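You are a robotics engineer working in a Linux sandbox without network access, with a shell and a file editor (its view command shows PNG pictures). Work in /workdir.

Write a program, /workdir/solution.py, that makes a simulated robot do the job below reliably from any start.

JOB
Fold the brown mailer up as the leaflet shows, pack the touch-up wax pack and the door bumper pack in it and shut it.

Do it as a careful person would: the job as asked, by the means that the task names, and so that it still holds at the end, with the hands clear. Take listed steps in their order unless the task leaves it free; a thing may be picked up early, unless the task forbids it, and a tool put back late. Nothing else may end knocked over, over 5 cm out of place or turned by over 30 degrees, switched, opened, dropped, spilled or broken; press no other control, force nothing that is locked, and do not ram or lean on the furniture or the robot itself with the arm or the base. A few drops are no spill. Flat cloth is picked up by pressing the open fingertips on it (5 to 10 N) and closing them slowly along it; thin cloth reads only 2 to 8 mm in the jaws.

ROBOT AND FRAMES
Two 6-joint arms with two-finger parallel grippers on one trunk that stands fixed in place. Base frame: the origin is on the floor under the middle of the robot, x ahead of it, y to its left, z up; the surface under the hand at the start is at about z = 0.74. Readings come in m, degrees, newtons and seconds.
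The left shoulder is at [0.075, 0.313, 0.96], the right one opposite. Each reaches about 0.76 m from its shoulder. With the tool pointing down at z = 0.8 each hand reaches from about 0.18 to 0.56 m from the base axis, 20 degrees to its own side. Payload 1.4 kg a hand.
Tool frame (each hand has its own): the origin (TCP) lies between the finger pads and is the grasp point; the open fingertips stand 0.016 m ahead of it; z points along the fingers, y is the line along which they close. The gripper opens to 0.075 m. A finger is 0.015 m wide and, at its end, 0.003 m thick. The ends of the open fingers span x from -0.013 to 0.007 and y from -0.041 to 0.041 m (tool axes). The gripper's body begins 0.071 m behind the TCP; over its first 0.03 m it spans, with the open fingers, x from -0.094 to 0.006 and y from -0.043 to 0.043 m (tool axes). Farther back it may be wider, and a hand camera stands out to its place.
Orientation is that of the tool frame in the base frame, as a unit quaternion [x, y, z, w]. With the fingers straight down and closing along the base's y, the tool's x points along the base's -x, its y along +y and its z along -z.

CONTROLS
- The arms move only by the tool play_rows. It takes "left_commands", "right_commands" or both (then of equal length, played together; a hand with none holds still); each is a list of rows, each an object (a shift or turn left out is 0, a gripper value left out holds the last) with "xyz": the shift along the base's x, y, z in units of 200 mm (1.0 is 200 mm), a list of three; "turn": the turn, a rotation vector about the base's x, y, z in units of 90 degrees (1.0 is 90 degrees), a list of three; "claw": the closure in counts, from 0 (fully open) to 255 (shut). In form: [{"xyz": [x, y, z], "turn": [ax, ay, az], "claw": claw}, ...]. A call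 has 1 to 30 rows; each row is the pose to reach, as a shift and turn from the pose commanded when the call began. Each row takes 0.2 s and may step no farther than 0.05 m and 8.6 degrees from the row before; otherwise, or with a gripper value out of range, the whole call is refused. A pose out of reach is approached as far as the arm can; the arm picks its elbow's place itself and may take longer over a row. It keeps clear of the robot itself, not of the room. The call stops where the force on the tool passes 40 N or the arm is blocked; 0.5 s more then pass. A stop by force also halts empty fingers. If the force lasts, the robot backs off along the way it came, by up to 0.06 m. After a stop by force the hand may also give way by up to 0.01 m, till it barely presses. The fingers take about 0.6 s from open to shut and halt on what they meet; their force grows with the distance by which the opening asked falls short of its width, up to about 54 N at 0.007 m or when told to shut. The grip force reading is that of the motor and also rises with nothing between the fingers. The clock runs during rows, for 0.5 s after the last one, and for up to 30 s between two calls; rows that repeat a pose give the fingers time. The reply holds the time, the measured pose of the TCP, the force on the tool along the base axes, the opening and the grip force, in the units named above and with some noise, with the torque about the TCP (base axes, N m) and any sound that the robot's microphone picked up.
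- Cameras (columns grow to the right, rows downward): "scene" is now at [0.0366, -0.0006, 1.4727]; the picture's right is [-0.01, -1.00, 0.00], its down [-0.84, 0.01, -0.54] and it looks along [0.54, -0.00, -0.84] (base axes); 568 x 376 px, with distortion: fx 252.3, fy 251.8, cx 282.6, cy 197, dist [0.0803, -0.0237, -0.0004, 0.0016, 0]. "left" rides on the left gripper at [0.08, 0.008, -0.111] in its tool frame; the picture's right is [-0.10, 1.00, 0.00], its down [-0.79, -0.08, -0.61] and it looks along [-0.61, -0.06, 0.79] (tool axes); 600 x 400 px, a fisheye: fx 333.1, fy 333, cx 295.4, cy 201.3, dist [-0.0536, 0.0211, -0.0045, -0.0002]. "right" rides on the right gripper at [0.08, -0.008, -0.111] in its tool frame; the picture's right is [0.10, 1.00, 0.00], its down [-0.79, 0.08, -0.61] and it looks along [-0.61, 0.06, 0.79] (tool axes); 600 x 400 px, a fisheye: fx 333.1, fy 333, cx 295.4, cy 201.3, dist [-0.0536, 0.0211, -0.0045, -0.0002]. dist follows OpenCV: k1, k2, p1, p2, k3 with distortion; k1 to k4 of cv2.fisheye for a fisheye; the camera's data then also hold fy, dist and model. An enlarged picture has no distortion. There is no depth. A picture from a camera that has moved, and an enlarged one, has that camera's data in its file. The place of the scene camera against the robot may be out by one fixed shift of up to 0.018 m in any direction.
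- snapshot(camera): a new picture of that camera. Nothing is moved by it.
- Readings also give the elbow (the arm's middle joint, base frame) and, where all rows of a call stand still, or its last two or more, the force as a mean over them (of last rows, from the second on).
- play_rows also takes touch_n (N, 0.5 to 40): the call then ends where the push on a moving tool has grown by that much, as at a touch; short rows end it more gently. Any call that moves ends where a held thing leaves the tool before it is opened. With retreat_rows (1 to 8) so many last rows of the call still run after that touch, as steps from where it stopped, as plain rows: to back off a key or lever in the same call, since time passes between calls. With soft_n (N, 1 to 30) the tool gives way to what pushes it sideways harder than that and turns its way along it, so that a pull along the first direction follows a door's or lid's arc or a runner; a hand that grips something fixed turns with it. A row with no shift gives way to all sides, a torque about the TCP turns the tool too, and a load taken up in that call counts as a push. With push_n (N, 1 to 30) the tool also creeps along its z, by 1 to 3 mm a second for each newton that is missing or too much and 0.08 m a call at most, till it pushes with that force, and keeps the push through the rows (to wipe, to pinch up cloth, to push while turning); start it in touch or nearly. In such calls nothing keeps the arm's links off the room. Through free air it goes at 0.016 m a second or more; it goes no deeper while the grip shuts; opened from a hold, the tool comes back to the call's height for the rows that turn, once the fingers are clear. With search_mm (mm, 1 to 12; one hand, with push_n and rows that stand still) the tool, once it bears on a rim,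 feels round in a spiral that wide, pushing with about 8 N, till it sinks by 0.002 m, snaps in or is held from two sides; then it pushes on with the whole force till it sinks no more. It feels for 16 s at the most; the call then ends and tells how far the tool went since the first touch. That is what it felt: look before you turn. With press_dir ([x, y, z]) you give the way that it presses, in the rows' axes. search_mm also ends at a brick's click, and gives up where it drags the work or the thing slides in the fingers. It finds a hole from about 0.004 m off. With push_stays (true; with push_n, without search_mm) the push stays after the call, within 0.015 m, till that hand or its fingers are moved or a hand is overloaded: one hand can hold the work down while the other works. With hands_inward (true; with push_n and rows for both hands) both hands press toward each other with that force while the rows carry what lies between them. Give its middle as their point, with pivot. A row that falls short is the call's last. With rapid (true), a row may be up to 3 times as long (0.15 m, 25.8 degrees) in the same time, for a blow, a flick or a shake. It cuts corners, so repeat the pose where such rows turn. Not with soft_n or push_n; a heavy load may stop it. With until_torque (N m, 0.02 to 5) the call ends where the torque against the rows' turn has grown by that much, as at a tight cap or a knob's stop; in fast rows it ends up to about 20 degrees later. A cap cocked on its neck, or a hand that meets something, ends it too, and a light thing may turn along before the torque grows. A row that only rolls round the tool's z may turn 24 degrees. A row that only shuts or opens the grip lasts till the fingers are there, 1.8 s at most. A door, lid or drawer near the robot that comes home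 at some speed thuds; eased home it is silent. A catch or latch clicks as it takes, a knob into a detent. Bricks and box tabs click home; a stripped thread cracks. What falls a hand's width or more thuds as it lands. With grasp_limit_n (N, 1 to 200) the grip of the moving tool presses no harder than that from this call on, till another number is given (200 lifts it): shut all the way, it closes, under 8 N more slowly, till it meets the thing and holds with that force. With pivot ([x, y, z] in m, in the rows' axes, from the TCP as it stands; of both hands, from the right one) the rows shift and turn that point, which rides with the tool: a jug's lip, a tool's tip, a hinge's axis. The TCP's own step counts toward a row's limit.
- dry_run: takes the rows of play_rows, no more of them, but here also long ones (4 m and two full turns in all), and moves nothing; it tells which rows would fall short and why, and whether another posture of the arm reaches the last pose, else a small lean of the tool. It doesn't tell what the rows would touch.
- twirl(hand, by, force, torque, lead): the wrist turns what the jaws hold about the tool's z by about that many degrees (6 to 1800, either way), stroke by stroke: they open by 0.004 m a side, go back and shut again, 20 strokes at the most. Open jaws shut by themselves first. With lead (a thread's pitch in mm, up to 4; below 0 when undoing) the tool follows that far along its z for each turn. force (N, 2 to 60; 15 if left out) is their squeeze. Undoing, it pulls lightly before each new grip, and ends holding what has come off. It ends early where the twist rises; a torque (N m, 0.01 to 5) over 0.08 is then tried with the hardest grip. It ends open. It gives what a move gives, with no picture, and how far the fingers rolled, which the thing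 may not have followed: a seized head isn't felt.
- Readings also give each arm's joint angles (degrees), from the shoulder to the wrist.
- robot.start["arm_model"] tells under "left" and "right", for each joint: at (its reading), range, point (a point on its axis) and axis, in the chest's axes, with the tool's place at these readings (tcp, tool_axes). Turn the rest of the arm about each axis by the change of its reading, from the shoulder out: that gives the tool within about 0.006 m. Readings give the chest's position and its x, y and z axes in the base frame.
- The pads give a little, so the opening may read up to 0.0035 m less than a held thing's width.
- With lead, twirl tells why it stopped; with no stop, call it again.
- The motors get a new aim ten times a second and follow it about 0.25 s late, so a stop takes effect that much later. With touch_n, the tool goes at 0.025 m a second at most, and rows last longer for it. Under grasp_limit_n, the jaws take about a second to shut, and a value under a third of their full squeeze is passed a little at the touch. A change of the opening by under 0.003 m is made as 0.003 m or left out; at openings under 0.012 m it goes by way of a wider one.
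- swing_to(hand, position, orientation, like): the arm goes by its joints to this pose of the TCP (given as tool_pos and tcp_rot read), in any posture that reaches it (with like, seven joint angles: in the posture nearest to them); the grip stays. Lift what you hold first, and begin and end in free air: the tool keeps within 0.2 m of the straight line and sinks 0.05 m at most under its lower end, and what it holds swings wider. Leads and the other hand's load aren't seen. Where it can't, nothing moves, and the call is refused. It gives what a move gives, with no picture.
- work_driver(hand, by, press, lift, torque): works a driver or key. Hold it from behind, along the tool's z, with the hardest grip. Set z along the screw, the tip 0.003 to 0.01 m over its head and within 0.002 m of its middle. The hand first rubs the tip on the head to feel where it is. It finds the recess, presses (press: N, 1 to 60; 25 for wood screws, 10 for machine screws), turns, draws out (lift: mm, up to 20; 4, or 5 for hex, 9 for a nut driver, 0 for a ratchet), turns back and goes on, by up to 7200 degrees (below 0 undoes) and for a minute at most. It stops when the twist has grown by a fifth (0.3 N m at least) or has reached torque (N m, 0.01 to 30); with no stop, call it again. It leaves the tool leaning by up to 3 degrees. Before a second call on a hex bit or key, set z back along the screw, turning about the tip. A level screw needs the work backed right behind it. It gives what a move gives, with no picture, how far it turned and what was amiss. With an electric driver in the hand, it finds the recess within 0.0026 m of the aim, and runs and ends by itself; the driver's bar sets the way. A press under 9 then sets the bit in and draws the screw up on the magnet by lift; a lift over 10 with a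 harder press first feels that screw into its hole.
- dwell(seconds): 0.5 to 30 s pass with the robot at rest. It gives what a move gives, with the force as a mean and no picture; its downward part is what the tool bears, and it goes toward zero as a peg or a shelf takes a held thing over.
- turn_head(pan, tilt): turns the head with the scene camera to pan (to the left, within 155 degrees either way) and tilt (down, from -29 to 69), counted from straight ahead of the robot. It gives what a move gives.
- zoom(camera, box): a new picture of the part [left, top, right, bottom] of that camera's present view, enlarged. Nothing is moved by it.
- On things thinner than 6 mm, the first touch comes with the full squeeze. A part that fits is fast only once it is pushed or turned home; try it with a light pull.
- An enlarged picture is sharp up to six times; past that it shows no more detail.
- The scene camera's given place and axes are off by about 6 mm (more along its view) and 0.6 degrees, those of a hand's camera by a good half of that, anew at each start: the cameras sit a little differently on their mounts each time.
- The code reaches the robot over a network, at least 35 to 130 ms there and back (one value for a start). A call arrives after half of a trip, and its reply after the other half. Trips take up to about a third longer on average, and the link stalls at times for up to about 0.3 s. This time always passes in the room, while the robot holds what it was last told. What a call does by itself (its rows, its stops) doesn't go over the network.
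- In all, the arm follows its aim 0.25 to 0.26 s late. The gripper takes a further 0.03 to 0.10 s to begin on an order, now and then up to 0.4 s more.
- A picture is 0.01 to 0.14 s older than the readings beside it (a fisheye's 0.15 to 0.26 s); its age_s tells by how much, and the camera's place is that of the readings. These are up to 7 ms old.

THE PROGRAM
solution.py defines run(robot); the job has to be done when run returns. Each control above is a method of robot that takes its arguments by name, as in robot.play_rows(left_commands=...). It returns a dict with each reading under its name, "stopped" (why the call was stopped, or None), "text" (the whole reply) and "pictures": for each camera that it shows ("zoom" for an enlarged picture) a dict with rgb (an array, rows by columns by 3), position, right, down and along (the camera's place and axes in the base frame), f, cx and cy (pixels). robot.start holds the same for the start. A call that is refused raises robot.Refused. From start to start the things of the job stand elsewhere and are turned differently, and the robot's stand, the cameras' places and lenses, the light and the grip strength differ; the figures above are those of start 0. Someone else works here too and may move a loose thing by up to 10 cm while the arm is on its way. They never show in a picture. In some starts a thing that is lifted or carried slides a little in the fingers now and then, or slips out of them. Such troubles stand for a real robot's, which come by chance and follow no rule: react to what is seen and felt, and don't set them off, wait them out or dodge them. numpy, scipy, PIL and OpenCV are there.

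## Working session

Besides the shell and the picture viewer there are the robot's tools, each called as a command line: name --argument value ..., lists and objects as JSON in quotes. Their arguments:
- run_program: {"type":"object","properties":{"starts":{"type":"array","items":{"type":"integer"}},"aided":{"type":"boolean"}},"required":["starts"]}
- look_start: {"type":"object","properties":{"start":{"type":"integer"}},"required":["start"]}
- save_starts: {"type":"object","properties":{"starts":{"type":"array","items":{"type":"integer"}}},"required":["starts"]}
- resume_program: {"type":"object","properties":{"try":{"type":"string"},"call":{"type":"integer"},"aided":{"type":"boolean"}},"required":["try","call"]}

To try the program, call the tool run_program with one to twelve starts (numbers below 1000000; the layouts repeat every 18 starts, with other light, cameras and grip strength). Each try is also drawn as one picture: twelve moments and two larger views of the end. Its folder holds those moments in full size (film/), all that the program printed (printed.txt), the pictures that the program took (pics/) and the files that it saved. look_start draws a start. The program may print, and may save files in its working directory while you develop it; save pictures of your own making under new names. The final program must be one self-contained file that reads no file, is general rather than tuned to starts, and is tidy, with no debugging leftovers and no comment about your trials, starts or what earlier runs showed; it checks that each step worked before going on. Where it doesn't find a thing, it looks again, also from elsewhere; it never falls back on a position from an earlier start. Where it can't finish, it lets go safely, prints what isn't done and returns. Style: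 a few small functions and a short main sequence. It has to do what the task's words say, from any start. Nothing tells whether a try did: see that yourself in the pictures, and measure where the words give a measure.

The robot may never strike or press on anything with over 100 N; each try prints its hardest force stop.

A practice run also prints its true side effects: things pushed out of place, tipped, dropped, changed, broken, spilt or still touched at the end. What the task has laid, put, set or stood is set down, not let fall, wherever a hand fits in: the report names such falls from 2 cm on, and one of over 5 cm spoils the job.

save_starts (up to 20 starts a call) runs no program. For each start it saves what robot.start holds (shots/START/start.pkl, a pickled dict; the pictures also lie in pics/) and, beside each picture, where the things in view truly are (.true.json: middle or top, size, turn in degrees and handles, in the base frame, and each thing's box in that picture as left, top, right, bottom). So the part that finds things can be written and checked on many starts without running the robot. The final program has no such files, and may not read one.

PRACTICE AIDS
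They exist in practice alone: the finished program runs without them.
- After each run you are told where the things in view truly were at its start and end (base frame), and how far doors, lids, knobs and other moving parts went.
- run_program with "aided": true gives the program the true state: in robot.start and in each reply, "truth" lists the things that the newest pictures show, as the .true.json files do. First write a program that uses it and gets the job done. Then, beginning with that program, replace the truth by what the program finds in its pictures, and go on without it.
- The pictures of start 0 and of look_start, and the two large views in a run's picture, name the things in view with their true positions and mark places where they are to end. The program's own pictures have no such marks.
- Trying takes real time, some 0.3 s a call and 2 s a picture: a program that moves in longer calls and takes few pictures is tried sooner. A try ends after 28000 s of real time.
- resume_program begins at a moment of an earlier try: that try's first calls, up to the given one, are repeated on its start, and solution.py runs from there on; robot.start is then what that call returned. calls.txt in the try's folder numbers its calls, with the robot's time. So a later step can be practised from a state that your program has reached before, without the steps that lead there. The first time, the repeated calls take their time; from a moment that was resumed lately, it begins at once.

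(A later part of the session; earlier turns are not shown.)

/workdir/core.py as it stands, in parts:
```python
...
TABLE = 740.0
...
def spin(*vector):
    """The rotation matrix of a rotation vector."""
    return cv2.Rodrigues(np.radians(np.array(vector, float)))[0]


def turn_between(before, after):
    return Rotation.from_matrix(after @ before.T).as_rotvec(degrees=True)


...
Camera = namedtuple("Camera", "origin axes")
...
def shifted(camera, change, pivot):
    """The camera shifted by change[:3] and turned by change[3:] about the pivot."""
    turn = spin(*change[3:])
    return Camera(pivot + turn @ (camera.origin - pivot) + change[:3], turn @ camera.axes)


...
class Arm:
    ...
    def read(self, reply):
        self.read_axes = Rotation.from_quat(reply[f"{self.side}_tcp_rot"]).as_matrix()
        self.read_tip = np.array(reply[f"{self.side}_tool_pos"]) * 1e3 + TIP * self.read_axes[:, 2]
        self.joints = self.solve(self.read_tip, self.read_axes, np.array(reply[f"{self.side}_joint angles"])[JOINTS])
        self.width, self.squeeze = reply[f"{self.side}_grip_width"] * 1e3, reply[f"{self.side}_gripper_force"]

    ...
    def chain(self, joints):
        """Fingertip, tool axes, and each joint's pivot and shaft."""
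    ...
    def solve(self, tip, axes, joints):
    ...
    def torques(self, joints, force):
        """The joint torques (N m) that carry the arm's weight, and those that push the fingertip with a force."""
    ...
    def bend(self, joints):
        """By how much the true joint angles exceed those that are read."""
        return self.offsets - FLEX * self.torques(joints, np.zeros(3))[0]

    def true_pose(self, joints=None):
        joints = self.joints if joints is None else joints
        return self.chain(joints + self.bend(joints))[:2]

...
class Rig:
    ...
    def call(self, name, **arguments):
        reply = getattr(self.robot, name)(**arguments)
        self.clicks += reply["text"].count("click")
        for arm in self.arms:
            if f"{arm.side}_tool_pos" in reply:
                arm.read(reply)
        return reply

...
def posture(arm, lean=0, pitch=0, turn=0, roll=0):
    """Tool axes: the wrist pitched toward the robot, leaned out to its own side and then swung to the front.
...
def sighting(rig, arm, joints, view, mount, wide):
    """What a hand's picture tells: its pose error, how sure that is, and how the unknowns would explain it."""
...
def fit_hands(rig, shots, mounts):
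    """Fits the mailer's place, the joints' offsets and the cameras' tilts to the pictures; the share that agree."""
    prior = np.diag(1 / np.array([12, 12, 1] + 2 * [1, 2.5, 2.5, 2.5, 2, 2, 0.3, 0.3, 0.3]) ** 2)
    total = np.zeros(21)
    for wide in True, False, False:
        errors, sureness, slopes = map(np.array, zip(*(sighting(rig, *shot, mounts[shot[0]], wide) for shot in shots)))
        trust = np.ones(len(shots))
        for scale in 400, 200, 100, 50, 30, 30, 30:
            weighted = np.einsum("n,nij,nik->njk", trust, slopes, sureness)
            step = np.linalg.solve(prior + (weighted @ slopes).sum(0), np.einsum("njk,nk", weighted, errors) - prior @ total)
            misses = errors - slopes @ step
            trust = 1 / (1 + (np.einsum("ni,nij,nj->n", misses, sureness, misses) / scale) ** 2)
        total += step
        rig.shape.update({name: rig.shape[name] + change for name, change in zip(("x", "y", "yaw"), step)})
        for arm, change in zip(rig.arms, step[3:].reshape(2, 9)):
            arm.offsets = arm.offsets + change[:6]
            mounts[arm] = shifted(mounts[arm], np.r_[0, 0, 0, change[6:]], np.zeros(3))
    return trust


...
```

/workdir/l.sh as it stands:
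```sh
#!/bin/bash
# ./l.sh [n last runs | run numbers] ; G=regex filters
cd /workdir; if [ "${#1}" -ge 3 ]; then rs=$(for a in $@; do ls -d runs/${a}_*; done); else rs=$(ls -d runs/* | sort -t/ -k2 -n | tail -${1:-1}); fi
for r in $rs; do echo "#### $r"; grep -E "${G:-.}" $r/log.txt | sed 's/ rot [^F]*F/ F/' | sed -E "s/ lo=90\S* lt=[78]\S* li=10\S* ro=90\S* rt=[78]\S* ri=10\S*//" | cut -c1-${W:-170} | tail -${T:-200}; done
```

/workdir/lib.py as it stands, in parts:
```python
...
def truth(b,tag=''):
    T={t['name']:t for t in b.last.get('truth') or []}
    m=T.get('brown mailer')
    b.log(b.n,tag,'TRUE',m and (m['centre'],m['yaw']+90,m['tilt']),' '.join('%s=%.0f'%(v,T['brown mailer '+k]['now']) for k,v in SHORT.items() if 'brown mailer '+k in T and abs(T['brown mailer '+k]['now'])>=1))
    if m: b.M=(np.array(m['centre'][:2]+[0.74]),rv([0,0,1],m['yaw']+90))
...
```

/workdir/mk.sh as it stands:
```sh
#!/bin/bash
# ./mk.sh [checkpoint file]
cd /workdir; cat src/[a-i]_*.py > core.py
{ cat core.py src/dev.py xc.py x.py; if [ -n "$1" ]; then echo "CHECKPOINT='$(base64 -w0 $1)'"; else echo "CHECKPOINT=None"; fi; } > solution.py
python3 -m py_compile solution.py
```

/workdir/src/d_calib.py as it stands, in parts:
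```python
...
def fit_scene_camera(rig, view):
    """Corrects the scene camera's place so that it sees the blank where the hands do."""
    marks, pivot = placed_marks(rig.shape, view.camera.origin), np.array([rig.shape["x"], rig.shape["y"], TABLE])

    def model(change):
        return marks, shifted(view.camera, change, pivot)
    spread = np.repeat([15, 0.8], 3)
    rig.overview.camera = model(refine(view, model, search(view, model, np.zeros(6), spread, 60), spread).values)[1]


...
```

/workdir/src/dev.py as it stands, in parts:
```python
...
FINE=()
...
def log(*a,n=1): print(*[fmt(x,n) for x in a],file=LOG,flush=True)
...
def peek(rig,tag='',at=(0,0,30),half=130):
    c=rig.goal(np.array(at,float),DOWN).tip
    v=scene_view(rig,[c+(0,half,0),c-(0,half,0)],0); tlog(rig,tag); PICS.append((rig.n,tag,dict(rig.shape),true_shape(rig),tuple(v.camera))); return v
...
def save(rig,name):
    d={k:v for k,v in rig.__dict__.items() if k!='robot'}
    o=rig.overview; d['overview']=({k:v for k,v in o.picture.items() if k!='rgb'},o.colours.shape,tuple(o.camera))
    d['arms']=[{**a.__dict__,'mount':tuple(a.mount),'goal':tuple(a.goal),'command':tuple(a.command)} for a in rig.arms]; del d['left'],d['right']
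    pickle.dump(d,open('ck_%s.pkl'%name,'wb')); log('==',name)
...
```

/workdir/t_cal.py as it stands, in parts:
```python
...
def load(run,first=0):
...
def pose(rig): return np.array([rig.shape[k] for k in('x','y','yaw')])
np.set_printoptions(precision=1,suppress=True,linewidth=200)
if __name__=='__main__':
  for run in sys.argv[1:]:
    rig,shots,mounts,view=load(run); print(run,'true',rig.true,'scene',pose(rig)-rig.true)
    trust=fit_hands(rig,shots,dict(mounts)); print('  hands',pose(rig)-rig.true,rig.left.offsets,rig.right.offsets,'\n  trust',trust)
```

```bash
cd /workdir && cat > t_cal2.py <<'E'
from t_cal import *
import copy,inspect
src=inspect.getsource(core.fit_hands)
def variant(prior):
    g=dict(core.__dict__); exec(src.replace('[12, 12, 1] + 2 * [1, 2.5, 2.5, 2.5, 2, 2, 0.3, 0.3, 0.3]',prior),g); return g['fit_hands']
POSES=[((0,90,32),(0,33,0,0)),((0,78,58),(51,0,0,-90)),((0,200,3),(10,10,0,0)),((-20,33,3),(14,8,0,0)),((75,110,17),(59,0,10,10)),((-75,110,17),(47,0,0,90)),((60,0,200),(42,0,0,90))]
for run in sys.argv[1:]:
    rig,shots,mounts,view=load(run); s0=dict(rig.shape); out={}
    for tag,prior,start in (('true','[.1,.1,.01]+2*[3,3,3,4,3,4,.3,.3,.3]',rig.true),('now','[12, 12, 1] + 2 * [1, 2.5, 2.5, 2.5, 2, 2, 0.3, 0.3, 0.3]',None),('wide','[10, 10, .5] + 2 * [3, 3, 3, 4, 3, 4, 0.3, 0.3, 0.3]',None),('yaw','[10, 10, .2] + 2 * [3, 3, 3, 4, 3, 4, 0.3, 0.3, 0.3]',None)):
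        rig.shape=dict(s0)
        if start is not None: rig.shape.update(zip(('x','y','yaw'),start))
        for a in rig.arms: a.offsets=np.zeros(6)
        tr=variant(prior)(rig,shots,dict(mounts)); out[tag]=pose(rig),[a.offsets for a in rig.arms]
        s=''
        if tag!='true':
            p,t=out[tag][0],out['true'][0]; Y=spin(0,0,t[2]-p[2]); errs=[]
            for k,a in enumerate(rig.arms):
                for tip,post in POSES:
                    tip=np.array([405+tip[0],a.sign*tip[1],TABLE+tip[2]]); a.offsets=out[tag][1][k]; q=a.solve(tip,posture(a,*post),a.home); q=q-a.bend(q)
                    mine=a.true_pose(q)[0]; a.offsets=out['true'][1][k]; real=a.true_pose(q)[0]
                    errs.append(real-(Y@(mine-(p[0],p[1],0))+(t[0],t[1],0)))
            errs=np.array(errs); s='err L %s R %s max %.1f'%(errs[:7].mean(0),errs[7:].mean(0),abs(errs).max())
        print(run[4:],tag,pose(rig)-rig.true,*out[tag][1],'tr %.2f'%tr.mean(),s)
E
time python3 t_cal2.py 083_start9 083_start8 080_start0 080_start1 079_start5
```

```text
start9 true [0. 0. 0.] [-0.8  1.2 -3.6  4.3  0.6  1.3] [ 1.2 -4.   3.3 -6.  -0.1 -4.7] tr 0.52 
start9 now [-5.1  9.2  2.6] [-2.6 -1.5  0.8  2.4  0.4  1.9] [ 3.2 -2.4  0.9 -4.9 -0.1 -5.1] tr 0.85 err L [-1.1  0.7 -2.6] R [1.3 2.  1.8] max 6.0
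start9 wide [-5.2  9.3  2.5] [-2.6 -1.4  0.7  2.4  0.4  1.9] [ 3.2 -2.5  1.  -4.9 -0.1 -5.1] tr 0.85 err L [-1.1  0.7 -2.6] R [1.2 1.9 1.8] max 6.0
start9 yaw [-7.2  8.2  1.5] [-2.  -1.2  0.3  2.8  0.5  1.6] [ 2.8 -3.8  3.1 -6.1 -0.2 -4.3] tr 0.80 err L [-1.1  0.7 -2.2] R [ 0.8  1.5 -0.1] max 5.1
start8 true [-0.1  0.   0. ] [-0.4 -1.5 -0.2  0.3  0.3  4.6] [-0.7 -2.2  0.6 -0.3 -1.6 -1.5] tr 0.86 
start8 now [-3.6  1.9  0.1] [-0.4 -2.1  0.9 -0.2  0.2  4.2] [-0.4 -2.6  1.4 -0.8 -1.7 -1.3] tr 0.91 err L [-0.7  0.8 -0. ] R [-0.1 -0.  -0.3] max 2.0
start8 wide [-3.6  1.9  0.1] [-0.4 -2.1  0.9 -0.2  0.2  4.3] [-0.4 -2.6  1.4 -0.7 -1.7 -1.4] tr 0.91 err L [-0.7  0.8 -0. ] R [-0.1 -0.  -0.3] max 2.0
start8 yaw [-3.5  2.2  0.2] [-0.4 -2.1  1.  -0.3  0.2  4.3] [-0.3 -2.6  1.3 -0.7 -1.7 -1.4] tr 0.91 err L [-0.8  0.8 -0. ] R [-0.1 -0.  -0.3] max 2.1
start0 true [-0.1 -0.  -0. ] [ 0.  -1.1 -0.9  0.9  0.9 -0.5] [ 0.3 -1.8  0.2 -0.9  1.1 -1.2] tr 0.70 
start0 now [-7.4  3.   0.4] [ 0.1 -2.5  1.4 -0.2  0.8 -0.4] [ 1.  -2.4  1.2 -1.4  1.  -1.2] tr 0.78 err L [-0.4  1.1 -1.4] R [-0.5 -0.7 -0.4] max 3.4
start0 wide [-7.4  3.1  0.4] [ 0.1 -2.5  1.4 -0.2  0.8 -0.4] [ 1.  -2.4  1.2 -1.4  1.  -1.2] tr 0.78 err L [-0.4  1.1 -1.4] R [-0.5 -0.7 -0.4] max 3.5
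start0 yaw [-7.2  2.7  0.3] [ 0.1 -2.5  1.3 -0.2  0.8 -0.4] [ 1.  -2.4  1.2 -1.5  1.  -1.2] tr 0.78 err L [-0.4  1.1 -1.3] R [-0.6 -0.8 -0.4] max 3.3
start1 true [-0.1  0.  -0. ] [-0.3 -0.3 -1.7  2.   0.5 -1.4] [ 0.4 -2.   0.3 -1.   0.5 -1.9] tr 0.75 
start1 now [-7.2  6.2  0.8] [-0.8 -2.1  1.1  1.   0.4 -1.3] [ 1.5 -2.2  0.7 -1.2  0.5 -1.7] tr 0.92 err L [-1.1  0.8 -2. ] R [-0.3 -0.1 -0.2] max 4.2
start1 wide [-7.2  6.2  0.8] [-0.8 -2.1  1.1  1.   0.4 -1.4] [ 1.6 -2.2  0.7 -1.2  0.5 -1.7] tr 0.92 err L [-1.1  0.8 -2. ] R [-0.3 -0.1 -0.2] max 4.2
start1 yaw [-7.2  6.   0.7] [-0.7 -2.   1.   1.   0.4 -1.4] [ 1.5 -2.2  0.8 -1.3  0.5 -1.7] tr 0.92 err L [-1.1  0.8 -2. ] R [-0.4 -0.2 -0.3] max 4.1
start5 true [-0.1 -0.   0. ] [ 0.4 -1.4 -0.3  0.2  1.6  1.9] [ 0.8 -1.5 -0.4  0.   1.9 -2.6] tr 0.59 
start5 now [-7.7 -3.7  0.4] [ 1.  -2.5  1.5 -0.9  1.3  2.8] [ 0.8 -2.5  1.5 -0.7  1.9 -3.2] tr 0.75 err L [-0.3 -0.4 -0.9] R [-0.4 -1.1 -0.1] max 3.6
start5 wide [-7.8 -3.8  0.4] [ 1.  -2.5  1.6 -1.   1.3  2.8] [ 0.8 -2.5  1.5 -0.7  1.9 -3.2] tr 0.75 err L [-0.3 -0.3 -1. ] R [-0.3 -1.1 -0.1] max 3.6
start5 yaw [-7.9 -3.7  0.5] [ 1.  -2.5  1.6 -1.   1.3  2.8] [ 0.8 -2.5  1.5 -0.7  1.9 -3.2] tr 0.75 err L [-0.3 -0.3 -1. ] R [-0.3 -1.1 -0.1] max 3.6
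real	1m26.383s
user	1m28.704s
sys	0m1.208s
```

```bash
cd /workdir && cat > t_cal3.py <<'E'
from t_cal import *
data=[]
for run in sys.argv[1:]:
    rig,shots,mounts,view=load(run); m2=dict(mounts); fit_hands(rig,shots,m2); p,t=pose(rig),rig.true; Y=spin(0,0,t[2]-p[2])
    for arm,q,v in shots:
        e,S,_=sighting(rig,arm,q,v,m2[arm],False); tip,axes=arm.true_pose(q)
        cam=shifted(Camera(tip+axes@m2[arm].origin,axes@m2[arm].axes),e,tip)
        cam=Camera(Y@(cam.origin-(p[0],p[1],0))+(t[0],t[1],0),Y@cam.axes)
        R=cam.axes@mounts[arm].axes.T; T=cam.origin-R@mounts[arm].origin
        t0,R0,P,Sh=arm.chain(q); B=np.kron(np.eye(2),Y)
        data.append(dict(run=run,side=arm.side,q=q,d=np.r_[T-t0,turn_between(R0,R)],S=B@S@B.T,tip=t0,R=R0,P=P,Sh=Sh,tau=arm.torques(q,np.zeros(3))[0],mailer=t))
pickle.dump(data,open('tmp/cal3.pkl','wb'))
E
time python3 t_cal3.py 083_start9 083_start8 080_start0 080_start1 079_start5
cat > t_cal4.py <<'E'
import pickle,numpy as np
np.set_printoptions(precision=2,suppress=True,linewidth=200)
D=pickle.load(open('tmp/cal3.pkl','rb')); groups=sorted({(d['run'],d['side']) for d in D})
def J(d): return np.hstack([np.radians(np.cross(d['Sh'],d['tip']-d['P'])),d['Sh']]).T
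def rot(d,ax,at): return np.hstack([np.radians(np.cross(ax,d['tip']-at)),ax]).T
Z=np.zeros((3,3))
per={'off':(lambda d:J(d),3),'tilt':(lambda d:np.vstack([Z,d['R']]),.3),'mount':(lambda d:np.vstack([d['R'],Z]),2),'base':(lambda d:np.vstack([np.eye(3),Z]),5),
 'brot':(lambda d:rot(d,np.eye(3)[:2],d['P'][0]),1),'flex':(lambda d:-J(d)*d['tau'],.2),
 'len':(lambda d:np.vstack([np.diff(d['P'][1:],axis=0).T,np.zeros((3,4))])/100,1),'gain':(lambda d:J(d)*(d['q']-[0,0,90,0,0,0])/100,2),
 'roll':(lambda d:rot(d,np.array([(d['P'][2]-d['P'][1])/np.linalg.norm(d['P'][2]-d['P'][1])]),d['P'][1]),2)}
sh={'FLEX':(lambda d:-J(d)*d['tau'],2),'BACK':(lambda d:-J(d)*np.tanh(d['tau']/.1),1),'BASE':(lambda d:np.vstack([np.diag([1,1 if d['side']=='left' else -1,1]),Z]),10),'MOUNT':(lambda d:np.vstack([d['R'],Z]),5)}
def fit(P,S,show=False):
    n=sum(per[k][0](D[0]).shape[1] for k in P); m=sum(sh[k][0](D[0]).shape[1] for k in S); N=n*len(groups)+m; A=[]
    sd=np.r_[np.tile(np.concatenate([np.full(per[k][0](D[0]).shape[1],per[k][1]) for k in P]),len(groups)),np.concatenate([np.full(sh[k][0](D[0]).shape[1],sh[k][1]) for k in S]+[[]])]
    for d in D:
        a=np.zeros((6,N)); g=groups.index((d['run'],d['side'])); a[:,g*n:g*n+n]=np.hstack([per[k][0](d) for k in P])
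        if S: a[:,N-m:]=np.hstack([sh[k][0](d) for k in S])
        A.append(a)
    A=np.array(A); W=np.array([d['S'] for d in D]); y=np.array([d['d'] for d in D]); tr=np.ones(len(D))
    for _ in range(8):
        H=np.einsum('n,nij,nik->njk',tr,A,W); x=np.linalg.solve((H@A).sum(0)+np.diag(1/sd**2),np.einsum('njk,nk',H,y)); r=y-A@x
        c=np.einsum('ni,nij,nj->n',r,W,r); tr=1/(1+c/40)
    print(P,S,'median chi %.1f'%np.median(c),'mad',np.median(abs(r),0)*1.48,'shared',x[N-m:] if S else '')
    if show:
        for g,k in enumerate(groups): print('  ',k[0][4:],k[1][0],np.round(x[g*n:g*n+n],1),'%.0f'%np.median(c[g*10:g*10+10]))
if __name__=='__main__':
  b=['off','tilt']
  fit(b,[]); fit(b,['FLEX']); fit(b,['FLEX','BACK']); fit(b,['FLEX','BASE']); fit(b,['FLEX','MOUNT'])
  for k in 'mount','base','brot','flex','len','gain','roll': fit(b+[k],['FLEX'])
E
python3 t_cal4.py
```

```text
['off', 'tilt'] [] median chi 18.1 mad [1.13 1.73 1.46 0.31 0.26 0.28] shared 
['off', 'tilt'] ['FLEX'] median chi 12.9 mad [1.03 1.61 1.31 0.32 0.24 0.25] shared [ 0.    0.08  0.08  0.64 -0.51  2.93]
['off', 'tilt'] ['FLEX', 'BACK'] median chi 12.3 mad [1.19 1.61 1.34 0.34 0.23 0.24] shared [ 0.    0.08  0.06  0.7  -1.88  0.28  0.   -0.54  0.04 -0.13  0.51  0.37]
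['off', 'tilt'] ['FLEX', 'BASE'] median chi 11.9 mad [1.24 1.87 1.35 0.3  0.22 0.26] shared [ 0.    0.11  0.13  0.55  0.21  2.91  4.43 -0.48 -0.32]
['off', 'tilt'] ['FLEX', 'MOUNT'] median chi 12.6 mad [1.06 1.7  1.39 0.34 0.27 0.28] shared [ 0.    0.12 -0.05  1.03  0.04  2.83  0.48 -0.35  2.55]
['off', 'tilt', 'mount'] ['FLEX'] median chi 11.4 mad [0.97 1.25 1.2  0.36 0.26 0.24] shared [ 0.    0.12 -0.04  0.96 -0.13  2.77]
['off', 'tilt', 'base'] ['FLEX'] median chi 7.9 mad [0.78 1.08 1.08 0.3  0.23 0.26] shared [0.   0.12 0.08 0.59 0.15 2.47]
['off', 'tilt', 'brot'] ['FLEX'] median chi 11.5 mad [1.18 1.53 1.16 0.35 0.24 0.28] shared [0.   0.06 0.1  0.66 0.34 4.23]
['off', 'tilt', 'flex'] ['FLEX'] median chi 10.2 mad [0.91 1.49 1.11 0.36 0.25 0.26] shared [ 0.    0.08  0.08  0.66 -0.53  2.87]
['off', 'tilt', 'len'] ['FLEX'] median chi 10.4 mad [0.89 1.51 1.16 0.36 0.23 0.24] shared [ 0.    0.07  0.04  0.72 -0.47  2.85]
['off', 'tilt', 'gain'] ['FLEX'] median chi 7.7 mad [0.75 1.14 1.03 0.33 0.21 0.23] shared [ 0.    0.09  0.18  0.35  0.76 -0.63]
['off', 'tilt', 'roll'] ['FLEX'] median chi 11.7 mad [1.01 1.7  1.28 0.31 0.24 0.29] shared [ 0.    0.07  0.08  0.61 -0.57  2.43]
real	0m30.029s
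user	0m30.527s
sys	0m0.572s
```

```bash
cd /workdir && python3 - <<'E'
from t_cal4 import *
b=['off','tilt']
fit(b+['gain'],['FLEX'],1); fit(b+['base'],['FLEX'],1); fit(b+['gain','base'],['FLEX'],1); fit(b+['gain','mount'],['FLEX']);fit(b+['gain'],['FLEX','MOUNT']);fit(b+['gain'],['FLEX','BASE']);fit(b+['gain'],[])
print(np.array([d['q'] for d in D[:10]]).round(0))
E
```

```text
['off', 'tilt', 'gain'] ['FLEX'] median chi 7.7 mad [0.75 1.14 1.03 0.33 0.21 0.23] shared [ 0.    0.09  0.18  0.35  0.76 -0.63]
   start5 l [ 0.7 -0.6 -0.3  0.4  1.3  1.7  0.   0.  -0.1 -1.8 -1.8 -1.3 -1.2 -0.  -0.5] 10
   start5 r [ 1.1 -0.7 -0.7 -0.   1.3 -2.9  0.  -0.1  0.1 -1.5 -0.6 -0.  -0.4  0.5 -0.1] 18
   start0 l [ 0.5 -0.5 -0.7  0.8  0.3 -0.7 -0.   0.2 -0.2 -2.  -1.3 -0.8 -1.3  0.4 -0.7] 5
   start0 r [ 0.5 -1.3  0.1 -0.9  0.5 -1.4 -0.   0.2  0.  -0.4 -0.7 -0.4 -0.8  0.7 -0.1] 8
   start1 l [ 0.1  0.4 -1.9  1.9 -0.5 -1.5  0.1  0.2  0.1 -1.6 -1.3  0.2 -0.3  1.1 -0.1] 9
   start1 r [ 0.4 -1.7  0.  -1.1  0.3 -2.1 -0.   0.1 -0.1 -0.2  0.4  0.4  0.3  0.2 -0.1] 5
   start8 l [-0.2 -1.  -0.3  0.5 -0.3  4.3  0.1  0.  -0.1 -0.4 -0.4 -0.4 -1.   0.6 -0.1] 6
   start8 r [-0.7 -1.8  0.8 -0.4 -2.2 -1.6 -0.   0.2 -0.1 -0.2 -0.6 -0.7 -0.9  0.7 -0.2] 3
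   start9 l [-0.2  2.1 -3.9  4.4 -0.4  1.3  0.2 -0.1  0.1 -2.5 -1.9  0.2 -0.6  1.1 -0.4] 27
   start9 r [ 1.  -4.3  3.8 -5.7  0.3 -4.5  0.2  0.1  0.1  0.9  0.8 -1.3 -1.  -0.5 -0.4] 12
['off', 'tilt', 'base'] ['FLEX'] median chi 7.9 mad [0.78 1.08 1.08 0.3  0.23 0.26] shared [0.   0.12 0.08 0.59 0.15 2.47]
   start5 l [ 1.2 -2.4  1.4 -0.5  1.4  2.5 -0.1  0.  -0.1  7.4  4.3 -1.4] 5
   start5 r [ 0.3 -2.1  1.6 -1.   2.  -3.3 -0.1 -0.1  0.2  3.5  5.8  2.5] 10
   start0 l [ 0.1 -2.5  1.6 -0.1  0.9 -0.8  0.1  0.2 -0.3  7.6 -2.9 -0.2] 6
   start0 r [ 0.5 -2.3  0.9 -1.1  1.1 -1.3 -0.   0.1  0.   2.8  0.  -1.4] 9
   start1 l [-0.2 -2.2  0.8  1.6  0.5 -1.5  0.2  0.1 -0.   8.5 -3.5 -2.8] 18
   start1 r [ 0.5 -2.1  0.6 -1.   0.6 -2.  -0.   0.1 -0.1  0.6 -0.2 -0.7] 5
   start8 l [-0.1 -1.6  0.7 -0.3  0.3  4.5  0.  -0.  -0.1  3.4  0.9  1.1] 2
   start8 r [-0.4 -2.3  1.4 -0.9 -1.6 -1.3  0.   0.1 -0.1  2.  -1.8  0.8] 5
   start9 l [-0.2 -1.6  0.5  3.1  0.5  1.8  0.2 -0.   0.  15.  -1.6 -2.6] 21
   start9 r [  0.3  -1.9   1.3  -5.3   0.1  -5.3  -0.   -0.    0.  -11.6   2.2   4.2] 10
['off', 'tilt', 'gain', 'base'] ['FLEX'] median chi 5.5 mad [0.75 1.18 1.06 0.29 0.2  0.24] shared [0.   0.09 0.14 0.05 0.57 1.08]
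   start5 l [ 1.5 -1.8  0.8  0.3  1.6  2.6 -0.2 -0.1 -0.1 -1.4 -0.6 -0.9 -1.4 -0.5 -0.4  5.8  5.7 -2.1] 5
   start5 r [ 0.6 -1.   0.9 -0.4  1.6 -3.2 -0.1 -0.2  0.1 -0.7 -0.9 -0.7 -1.2  0.3 -0.1  1.8  4.1  3. ] 9
   start0 l [ 0.4 -2.3  1.2  1.2  0.8 -0.6 -0.   0.1 -0.2 -0.9 -0.6 -1.3 -2.2 -0.1 -0.5  6.4 -1.9 -2.9] 4
   start0 r [ 0.6 -1.3  0.8 -0.9  0.7 -1.3 -0.   0.1  0.  -0.1 -1.1 -0.8 -1.4  0.4 -0.   2.  -0.8  1.1] 7
   start1 l [-0.1 -1.1  0.1  2.  -0.  -1.4  0.2  0.2  0.  -0.4 -0.8 -0.4 -1.1  0.6  0.   6.7 -2.  -1.3] 7
   start1 r [ 0.6 -1.7  0.7 -1.1  0.5 -1.9 -0.   0.  -0.   0.  -0.   0.  -0.3 -0.1 -0.   1.9 -0.7  1.5] 4
   start8 l [ 0.  -0.5  0.6 -0.1 -0.   4.5  0.  -0.1 -0.1 -0.2 -1.2 -0.9 -1.5  0.3  0.1  2.7  2.2  4.2] 3
   start8 r [-0.5 -2.   1.6 -0.5 -2.  -1.3  0.   0.2 -0.1  0.1 -0.7 -1.  -1.4  0.5 -0.1  2.5 -1.8  0.7] 3
   start9 l [-0.2 -1.1  0.1  3.7  0.3  1.8  0.1 -0.   0.  -0.2 -0.4 -0.5 -1.2  0.2 -0.1 14.6 -1.  -2.1] 15
   start9 r [  0.4  -1.9   1.6  -4.7  -0.1  -5.3  -0.    0.   -0.   -0.1  -0.6  -1.2  -1.7   0.1  -0.3 -10.9   2.2   3.1] 10
['off', 'tilt', 'gain', 'mount'] ['FLEX'] median chi 7.7 mad [0.78 1.1  0.94 0.3  0.22 0.2 ] shared [ 0.    0.13  0.14  0.45  1.53 -0.17]
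['off', 'tilt', 'gain'] ['FLEX', 'MOUNT'] median chi 7.5 mad [0.77 1.11 1.01 0.29 0.2  0.22] shared [ 0.    0.13  0.13  0.46  1.62 -0.02  0.78 -0.05  0.94]
['off', 'tilt', 'gain'] ['FLEX', 'BASE'] median chi 7.1 mad [0.77 1.23 0.89 0.29 0.23 0.25] shared [0.   0.08 0.16 0.06 0.67 1.55 3.89 0.09 0.42]
['off', 'tilt', 'gain'] [] median chi 8.8 mad [0.69 1.26 0.96 0.39 0.23 0.22] shared 
[[ 18.  27.  96.  52.  80.  18.]
 [  0.  41.  92.  45.  45.   1.]
 [ -5.  13. 133.  20.  51.  19.]
 [ 25.  15. 124.  22.  78.  57.]
 [ 44.  29.  94.  53. 100.  74.]
 [ 30.  42.  82.  41.  69.  32.]
 [ 14.  21. 119.   2.  59.  41.]
 [ 33.  19. 116.  24.  98.  22.]
 [ 14.  22. 113.  32.  52. -71.]
 [ 46.   8. 133.   9.  83. -45.]]
```

```bash
cd /workdir && python3 - <<'E'
def sub(f,a,b):
    s=open(f).read(); assert a in s,(f,a); open(f,'w').write(s.replace(a,b,1))
sub('src/d_calib.py','[12, 12, 1] + 2 * [1, 2.5, 2.5, 2.5, 2, 2, 0.3, 0.3, 0.3]','[12, 12, 1.5] + 2 * [1.5, 2.5, 2.5, 3, 2, 3, 0.3, 0.3, 0.3]')
sub('src/d_calib.py','spread = np.repeat([15, 0.8], 3)','spread = np.array([15, 15, 15, 0.8, 0.8, 1.5])')
E
cat > x.py <<'E'
STOP='raise_side'; PEEK=True; FINE=('F','B','rt','ri','ro')
_show=show; count=[0]
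def show(rig,arm,tag=''):
    _show(rig,arm,tag)
    if tag.startswith(('leaning','upright')):
        for c in 'right','left': rig.call('snapshot',camera=c)
        log(pickle.dumps(0) and [ (k[13:],v['centre']) for k,v in rig.truth.items() if 'right' in k and 'wall' in k])
        count[0]+=1
        if count[0]==2: peek(rig); raise SystemExit
experiment=whole
E
./mk.sh runs/083_start9/ck_266_roll_side_r.pkl
```

```text
(no output)
```

resume_program --try "083_start9" --call 266 --aided true

```text
start 9: the program ran to its end; ended at 641 s after 26 calls; force stops 0; side effects: care box right side is still touched; care box right inner is still touched; care box left front ear is still touched; care box right dust is still touched; care box left back ear is still touched; picture: runs/085_start9/film.png
truly, at the start (base frame, m): brown mailer middle [0.27, 0.034, 0.741], turned -112.0 degrees; touch-up wax pack middle [0.375, 0.379, 0.749], turned -15.0 degrees; brown mailer inside top [0.274, 0.033, 0.743], turned -112.0 degrees; door bumper pack middle [0.352, -0.286, 0.749], turned 44.0 degrees; brown mailer right back ear middle [0.307, -0.105, 0.741], turned to 0.0 degrees (shut 90.0, open 0.0); brown mailer back wall middle [0.352, 0.001, 0.741], turned to -0.0 degrees (shut 90.0, open 0.0); brown mailer right lid wing middle [0.392, -0.13, 0.741], turned to 0.0 degrees (shut 90.0, open 0.0); brown mailer right outer wall middle [0.223, -0.082, 0.741], turned to -0.0 degrees (shut 90.0, open 0.0); brown mailer right wall top middle [0.21, -0.114, 0.741], turned to 0.0 degrees (shut 90.0, open 0.0); brown mailer lid middle [0.432, -0.032, 0.741], turned to -0.0 degrees (shut 90.0, open 0.0); brown mailer left outer wall middle [0.318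, 0.15, 0.741], turned to -0.0 degrees (shut 90.0, open 0.0); brown mailer right inner wall middle [0.197, -0.146, 0.741], turned to 0.0 degrees (shut 90.0, open 0.0); brown mailer left wall top middle [0.331, 0.182, 0.741], turned to 0.0 degrees (shut 90.0, open 0.0); brown mailer left front ear middle [0.234, 0.173, 0.741], turned to -0.0 degrees (shut 90.0, open 0.0); brown mailer left inner wall middle [0.344, 0.214, 0.741], turned to 0.0 degrees (shut 90.0, open 0.0); brown mailer left back ear middle [0.394, 0.108, 0.741], turned to 0.0 degrees (shut 90.0, open 0.0)
truly, at the end (base frame, m): brown mailer middle [0.415, -0.014, 0.741], turned -92.0 degrees; touch-up wax pack middle [0.375, 0.379, 0.749], turned -15.0 degrees; brown mailer inside top [0.419, -0.014, 0.743], turned -92.0 degrees; door bumper pack middle [0.401, -0.386, 0.749], turned 44.0 degrees; brown mailer right inner wall middle [0.412, -0.082, 0.779], turned to 43.7 degrees (shut 90.0, open 0.0); brown mailer right wall top middle [0.412, -0.104, 0.804], turned to 98.9 degrees (shut 90.0, open 0.0); brown mailer right outer wall middle [0.411, -0.107, 0.773], turned to 90.3 degrees (shut 90.0, open 0.0); brown mailer left back ear middle [0.45, 0.076, 0.772], turned to 85.6 degrees (shut 90.0, open 0.0); brown mailer left front ear middle [0.385, 0.08, 0.772], turned to 82.3 degrees (shut 90.0, open 0.0); brown mailer left outer wall middle [0.419, 0.111, 0.742], turned to 0.1 degrees (shut 90.0, open 0.0); brown mailer left lid wing middle [0.481, 0.089, 0.86], turned to 0.1 degrees (shut 90.0, open 0.0); brown mailer front wall middle [0.357, -0.012, 0.773], turned to 88.0 degrees (shut 90.0, open 0.0); brown mailer right lid wing middle [0.451, -0.102, 0.862], turned to 78.2 degrees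 (shut 90.0, open 0.0); brown mailer left wall top middle [0.42, 0.145, 0.742], turned to 0.2 degrees (shut 90.0, open 0.0); brown mailer back wall middle [0.472, -0.016, 0.773], turned to 89.4 degrees (shut 90.0, open 0.0); brown mailer left inner wall middle [0.422, 0.18, 0.742], turned to -0.0 degrees (shut 90.0, open 0.0)
truly, parts that move: brown mailer right back ear turns from 90 (shut) to 0 (open) degrees: 0 at the start, 0 to 116.6 on the way, 89.9 at the end; brown mailer back wall turns from 90 (shut) to 0 (open) degrees: -0 at the start, -0 to 89.4 on the way, 89.4 at the end; brown mailer right lid wing turns from 90 (shut) to 0 (open) degrees: 0 at the start, 0 to 87.5 on the way, 78.2 at the end; brown mailer right outer wall turns from 90 (shut) to 0 (open) degrees: -0 at the start, -0 to 96.9 on the way, 90.3 at the end; brown mailer right wall top turns from 90 (shut) to 0 (open) degrees: 0 at the start, 0 to 98.9 on the way, 98.9 at the end; brown mailer lid turns from 90 (shut) to 0 (open) degrees: -0 at the start, -0 to 4.5 on the way, 4.5 at the end; brown mailer left outer wall turns from 90 (shut) to 0 (open) degrees: -0 at the start, -0 to 0.1 on the way, 0.1 at the end; brown mailer right inner wall turns from 90 (shut) to 0 (open) degrees: 0 at the start, 0 to 52.1 on the way, 43.7 at the end
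```

```bash
cd /workdir && T=12 W=200 ./l.sh 085; python3 - <<'E'
from PIL import Image
import glob
fs=sorted(glob.glob('runs/085_start9/pics/*.png')); fs=[f for f in fs if ('left' in f or 'right' in f)][-4:]; print(fs)
W=750;H=500
s=Image.new('RGB',(2*W,2*H))
for k,f in enumerate(fs): s.paste(Image.open(f).convert('RGB').resize((W,H)).point(lambda v:255*(v/255)**.7),(k%2*W,k//2*H))
s.save('tmp/a.png')
E
```

```text
#### runs/085_start9
277 level TRUE 408 -13 -6  F=74.5 B=70.6 lfe=88 rfe=120 lbe=87 rbe=116 ro=96.7 rt=57.9 ri=21.4 L=4 rw=32
280 on ears l tip 0.4 80.0 65.0 err -2.5 1.0 0.6 F -0 1 16 w 74.2
281 on ears TRUE 409 -12 -6  F=72.4 B=70.6 lfe=88 rfe=116 lbe=89 rbe=116 ro=96.6 rt=59.4 ri=18.8 L=5 rw=32
282 drawn l tip -0.1 80.7 56.5 err -0.1 1.7 -0.9 F 2 -0 16 w 34.7
283 ears TRUE 409 -12 -6  F=87.6 B=88.9 lfe=86 rfe=90 lbe=87 rbe=90 ro=90.4 rt=68.7 ri=17.2 L=4 rw=30
285 leaning r tip 4.0 -84.6 41.2 err 4.0 1.2 4.2 F -3 -5 3 w 33.3
right wall top 0.4 -0.1 0.8 right inner wall 0.4 -0.1 0.8 right outer wall 0.4 -0.1 0.8
288  TRUE 415 -14 -2  F=87.9 B=89.4 lfe=82 rfe=90 lbe=86 rbe=90 ro=89.5 rt=98.6 ri=52.1 L=-7 rw=88
289 upright g53 r tip 4.4 -81.5 39.8 err 4.4 8.5 7.8 F 1 7 2 w 33.9
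right inner wall 0.4 -0.1 0.8 right wall top 0.4 -0.1 0.8 right outer wall 0.4 -0.1 0.8
292  TRUE 415 -14 -2  F=88.0 B=89.4 lfe=82 rfe=90 lbe=86 rbe=90 ro=90.4 rt=98.9 ri=43.7 L=-5 rw=78
STOPPED
['runs/085_start9/pics/334_right.png', 'runs/085_start9/pics/335_left.png', 'runs/085_start9/pics/338_right.png', 'runs/085_start9/pics/339_left.png']
```

View /workdir/tmp/a.png

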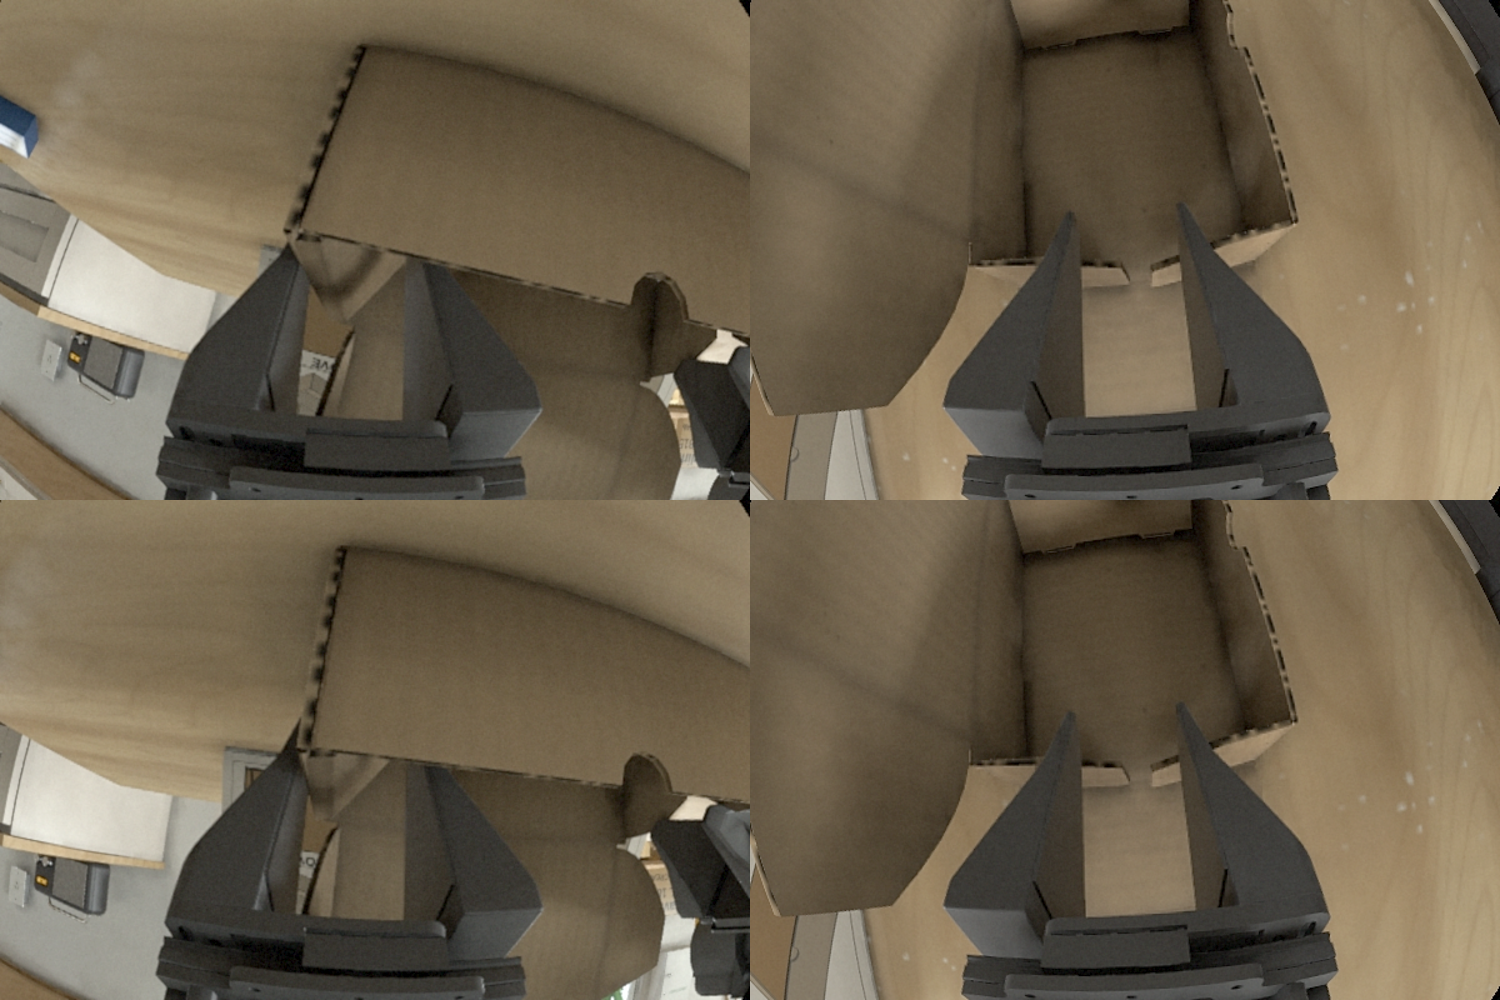

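```bash
cd /workdir; G='upright|slide [0-9]|click' W=110 ./l.sh 057 058 080 082 | cut -c1-110
```

```text
#### runs/057_start11
307 slide 8 r tip -2.3 -90.3 31.3 err -2.3 -0.3 -2.5 F -3 -3 9 w 9.1
308 slide 10 r tip -2.2 -90.8 30.1 err -2.2 -0.8 -1.2 F -3 -1 12 w 9.1
309 slide 12 r tip -2.5 -90.7 28.7 err -2.5 -0.7 -1.4 F -1 0 14 w 9.1
310 slide 14 r tip -2.7 -90.8 26.4 err -2.7 -0.8 -2.3 F -2 -0 15 w 9.3
311 slide 16 r tip -3.2 -90.7 21.7 err -3.2 -0.7 -4.7 F -1 1 15 w 9.3
312 slide 18 r tip -3.8 -91.2 14.0 err -3.8 -1.2 -7.8 F -0 2 15 w 9.3
313 play_rows None ['heard: click, click']
313 slide 20 r tip -4.6 -91.1 3.8 err -4.6 -1.1 -10.2 F -0 2 14 w 9.1
369 slide 8 l tip -2.6 87.7 34.5 err -2.6 -2.3 -0.7 F 1 3 4 w 19.4
370 slide 10 l tip -2.7 87.9 30.5 err -2.7 -2.1 -4.0 F -0 2 8 w 19.4
371 slide 12 l tip -3.0 88.7 29.9 err -3.0 -1.3 -0.6 F -3 0 16 w 19.2
372 slide 14 l tip -2.8 89.3 29.6 err -2.8 -0.7 -0.3 F -3 2 18 w 18.8
373 slide 16 l tip -2.7 90.2 29.3 err -2.7 0.2 -0.3 F -5 3 20 w 18.6
374 slide 18 l tip -2.5 90.8 29.3 err -2.5 0.8 0.0 F -5 2 22 w 18.8
375 slide 20 l tip -2.8 90.8 29.1 err -2.8 0.8 -0.2 F -5 2 23 w 18.6
383 slide 8 l tip -0.3 89.9 39.0 err -0.3 -0.1 -0.7 F -2 0 6 w 17.7
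384 slide 10 l tip -0.5 90.1 38.6 err -0.5 0.1 -0.4 F -3 0 9 w 17.7
385 slide 12 l tip -0.7 90.4 37.3 err -0.7 0.4 -1.3 F -5 1 12 w 17.9
386 slide 14 l tip -0.4 90.2 35.1 err -0.4 0.2 -2.2 F -4 1 15 w 18.2
387 slide 16 l tip -0.4 90.1 33.8 err -0.4 0.1 -1.2 F -4 -0 18 w 18.2
388 slide 18 l tip -0.5 90.2 33.4 err -0.5 0.2 -0.5 F -5 0 21 w 18.2
389 slide 20 l tip -0.6 90.2 32.5 err -0.6 0.2 -0.9 F -4 0 22 w 18.2
395 slide 8 l tip -1.0 88.2 43.4 err -1.0 -1.8 -0.4 F -3 -0 5 w 16.1
396 slide 10 l tip -1.2 88.3 43.0 err -1.2 -1.7 -0.3 F -2 0 9 w 16.1
397 slide 12 l tip -1.3 88.9 42.6 err -1.3 -1.1 -0.4 F -5 0 11 w 16.1
398 slide 14 l tip -1.4 89.1 42.4 err -1.4 -0.9 -0.3 F -6 1 16 w 16.1
399 slide 16 l tip -1.6 88.7 41.7 err -1.6 -1.3 -0.6 F -6 2 18 w 16.1
400 slide 18 l tip -1.7 88.9 40.7 err -1.7 -1.1 -1.1 F -5 1 20 w 16.3
401 slide 20 l tip -1.7 89.1 39.4 err -1.7 -0.9 -1.3 F -4 -1 22 w 16.5
406 slide 8 l tip -0.9 87.4 49.0 err -0.9 -2.6 -0.3 F -2 1 5 w 14.8
407 slide 10 l tip -1.0 87.6 48.7 err -1.0 -2.4 -0.3 F -3 1 8 w 14.8
408 slide 12 l tip -1.2 88.0 48.5 err -1.2 -2.0 -0.2 F -2 -0 12 w 14.8
409 slide 14 l tip -1.4 88.0 47.6 err -1.4 -2.0 -0.9 F -5 0 12 w 15.0
410 slide 16 l tip -1.3 87.8 45.8 err -1.3 -2.2 -1.8 F -4 1 17 w 14.3
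411 slide 18 l tip -1.6 88.0 45.4 err -1.6 -2.0 -0.3 F -5 1 21 w 14.1
412 slide 20 l tip -1.7 88.1 45.2 err -1.7 -1.9 -0.2 F -5 1 23 w 14.1
#### runs/058_start11
366 upright g18 l tip 2.5 93.4 38.6 err 2.5 3.4 6.6 F 0 -2 4 w 8.9
371 slide 10 l tip 0.7 93.8 35.2 err 0.7 3.8 -2.8 F -2 2 3 w 10.1
372 slide 12 l tip -1.2 93.8 24.9 err -1.2 3.8 -10.3 F 0 -0 7 w 10.4
373 slide 14 l tip -7.0 94.6 7.4 err -7.0 4.6 -17.5 F 1 -2 7 w 9.9
378 play_rows None ['heard: click, click']
378 upright g31 l tip -0.9 93.2 30.4 err -0.9 3.2 -1.6 F 2 -3 0 w 8.9
#### runs/080_start0
264 upright g44 r tip 3.5 -89.7 42.3 err 3.5 0.3 10.3 F -1 1 5 w 8.1
265 slide 10 g44 r tip 2.9 -90.4 42.1 err 2.9 -0.4 -0.2 F -2 2 6 w 8.1
266 slide 12 g45 r tip 2.7 -90.5 41.7 err 2.7 -0.5 -0.4 F -3 -1 8 w 8.1
267 slide 14 g44 r tip 2.6 -90.5 41.0 err 2.6 -0.5 -0.7 F -2 2 11 w 8.1
268 slide 16 g44 r tip 2.5 -91.1 40.6 err 2.5 -1.1 -0.4 F -2 0 17 w 8.1
269 slide 18 g44 r tip 2.3 -91.3 40.2 err 2.3 -1.3 -0.4 F -4 -0 18 w 8.1
270 slide 20 g44 r tip 1.9 -91.4 39.6 err 1.9 -1.4 -0.6 F -4 1 21 w 8.1
271 slide 22 g45 r tip 1.6 -91.7 39.2 err 1.6 -1.7 -0.4 F -5 1 23 w 8.1
274 upright g16 r tip 3.7 -89.8 42.2 err 3.7 0.2 10.2 F -0 1 4 w 8.6
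275 slide 10 g16 r tip 2.8 -90.4 41.3 err 2.8 -0.4 -0.9 F -2 0 6 w 8.6
276 slide 12 g16 r tip 2.8 -90.5 40.7 err 2.8 -0.5 -0.6 F -3 -1 11 w 8.6
277 slide 14 g16 r tip 2.6 -90.7 40.2 err 2.6 -0.7 -0.5 F -2 1 14 w 8.6
278 slide 16 g16 r tip 2.4 -91.0 40.0 err 2.4 -1.0 -0.2 F -4 0 17 w 8.6
279 slide 18 g16 r tip 2.2 -91.2 39.5 err 2.2 -1.2 -0.5 F -3 -1 19 w 8.6
280 slide 20 g36 r tip 2.1 -91.3 38.5 err 2.1 -1.3 -1.0 F -4 -0 20 w 8.4
#### runs/080_start1
#### runs/080_start8
#### runs/080_start9
#### runs/082_start0
269 upright g12 r tip 7.2 -81.1 40.7 err 7.2 8.9 8.7 F 3 4 2 w 9.7
271 slide 8 g11 r tip 5.3 -83.1 39.9 err 5.3 6.9 -0.8 F 1 2 2 w 9.5
272 slide 10 g11 r tip 5.2 -83.2 39.4 err 5.2 6.8 -0.5 F -2 0 7 w 9.5
273 slide 12 g10 r tip 5.1 -83.4 38.9 err 5.1 6.6 -0.5 F -2 2 12 w 9.5
274 slide 14 g11 r tip 4.7 -83.7 38.5 err 4.7 6.3 -0.4 F -2 1 13 w 9.5
275 slide 16 g11 r tip 4.5 -84.0 37.4 err 4.5 6.0 -1.1 F -4 1 15 w 9.5
276 slide 18 g12 r tip 4.0 -84.6 34.2 err 4.0 5.4 -3.1 F -3 1 17 w 9.7
281 upright g9 r tip -2.9 -89.8 28.2 err -2.9 0.2 -3.8 F 2 2 0 w 9.2
283 slide 8 g9 r tip -3.5 -90.7 26.1 err -3.5 -0.7 -2.1 F -2 -0 9 w 9.2
284 play_rows None ['heard: click, click']
284 slide 10 g9 r tip -3.5 -90.4 25.1 err -3.5 -0.4 -1.0 F -3 0 11 w 9.2
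```

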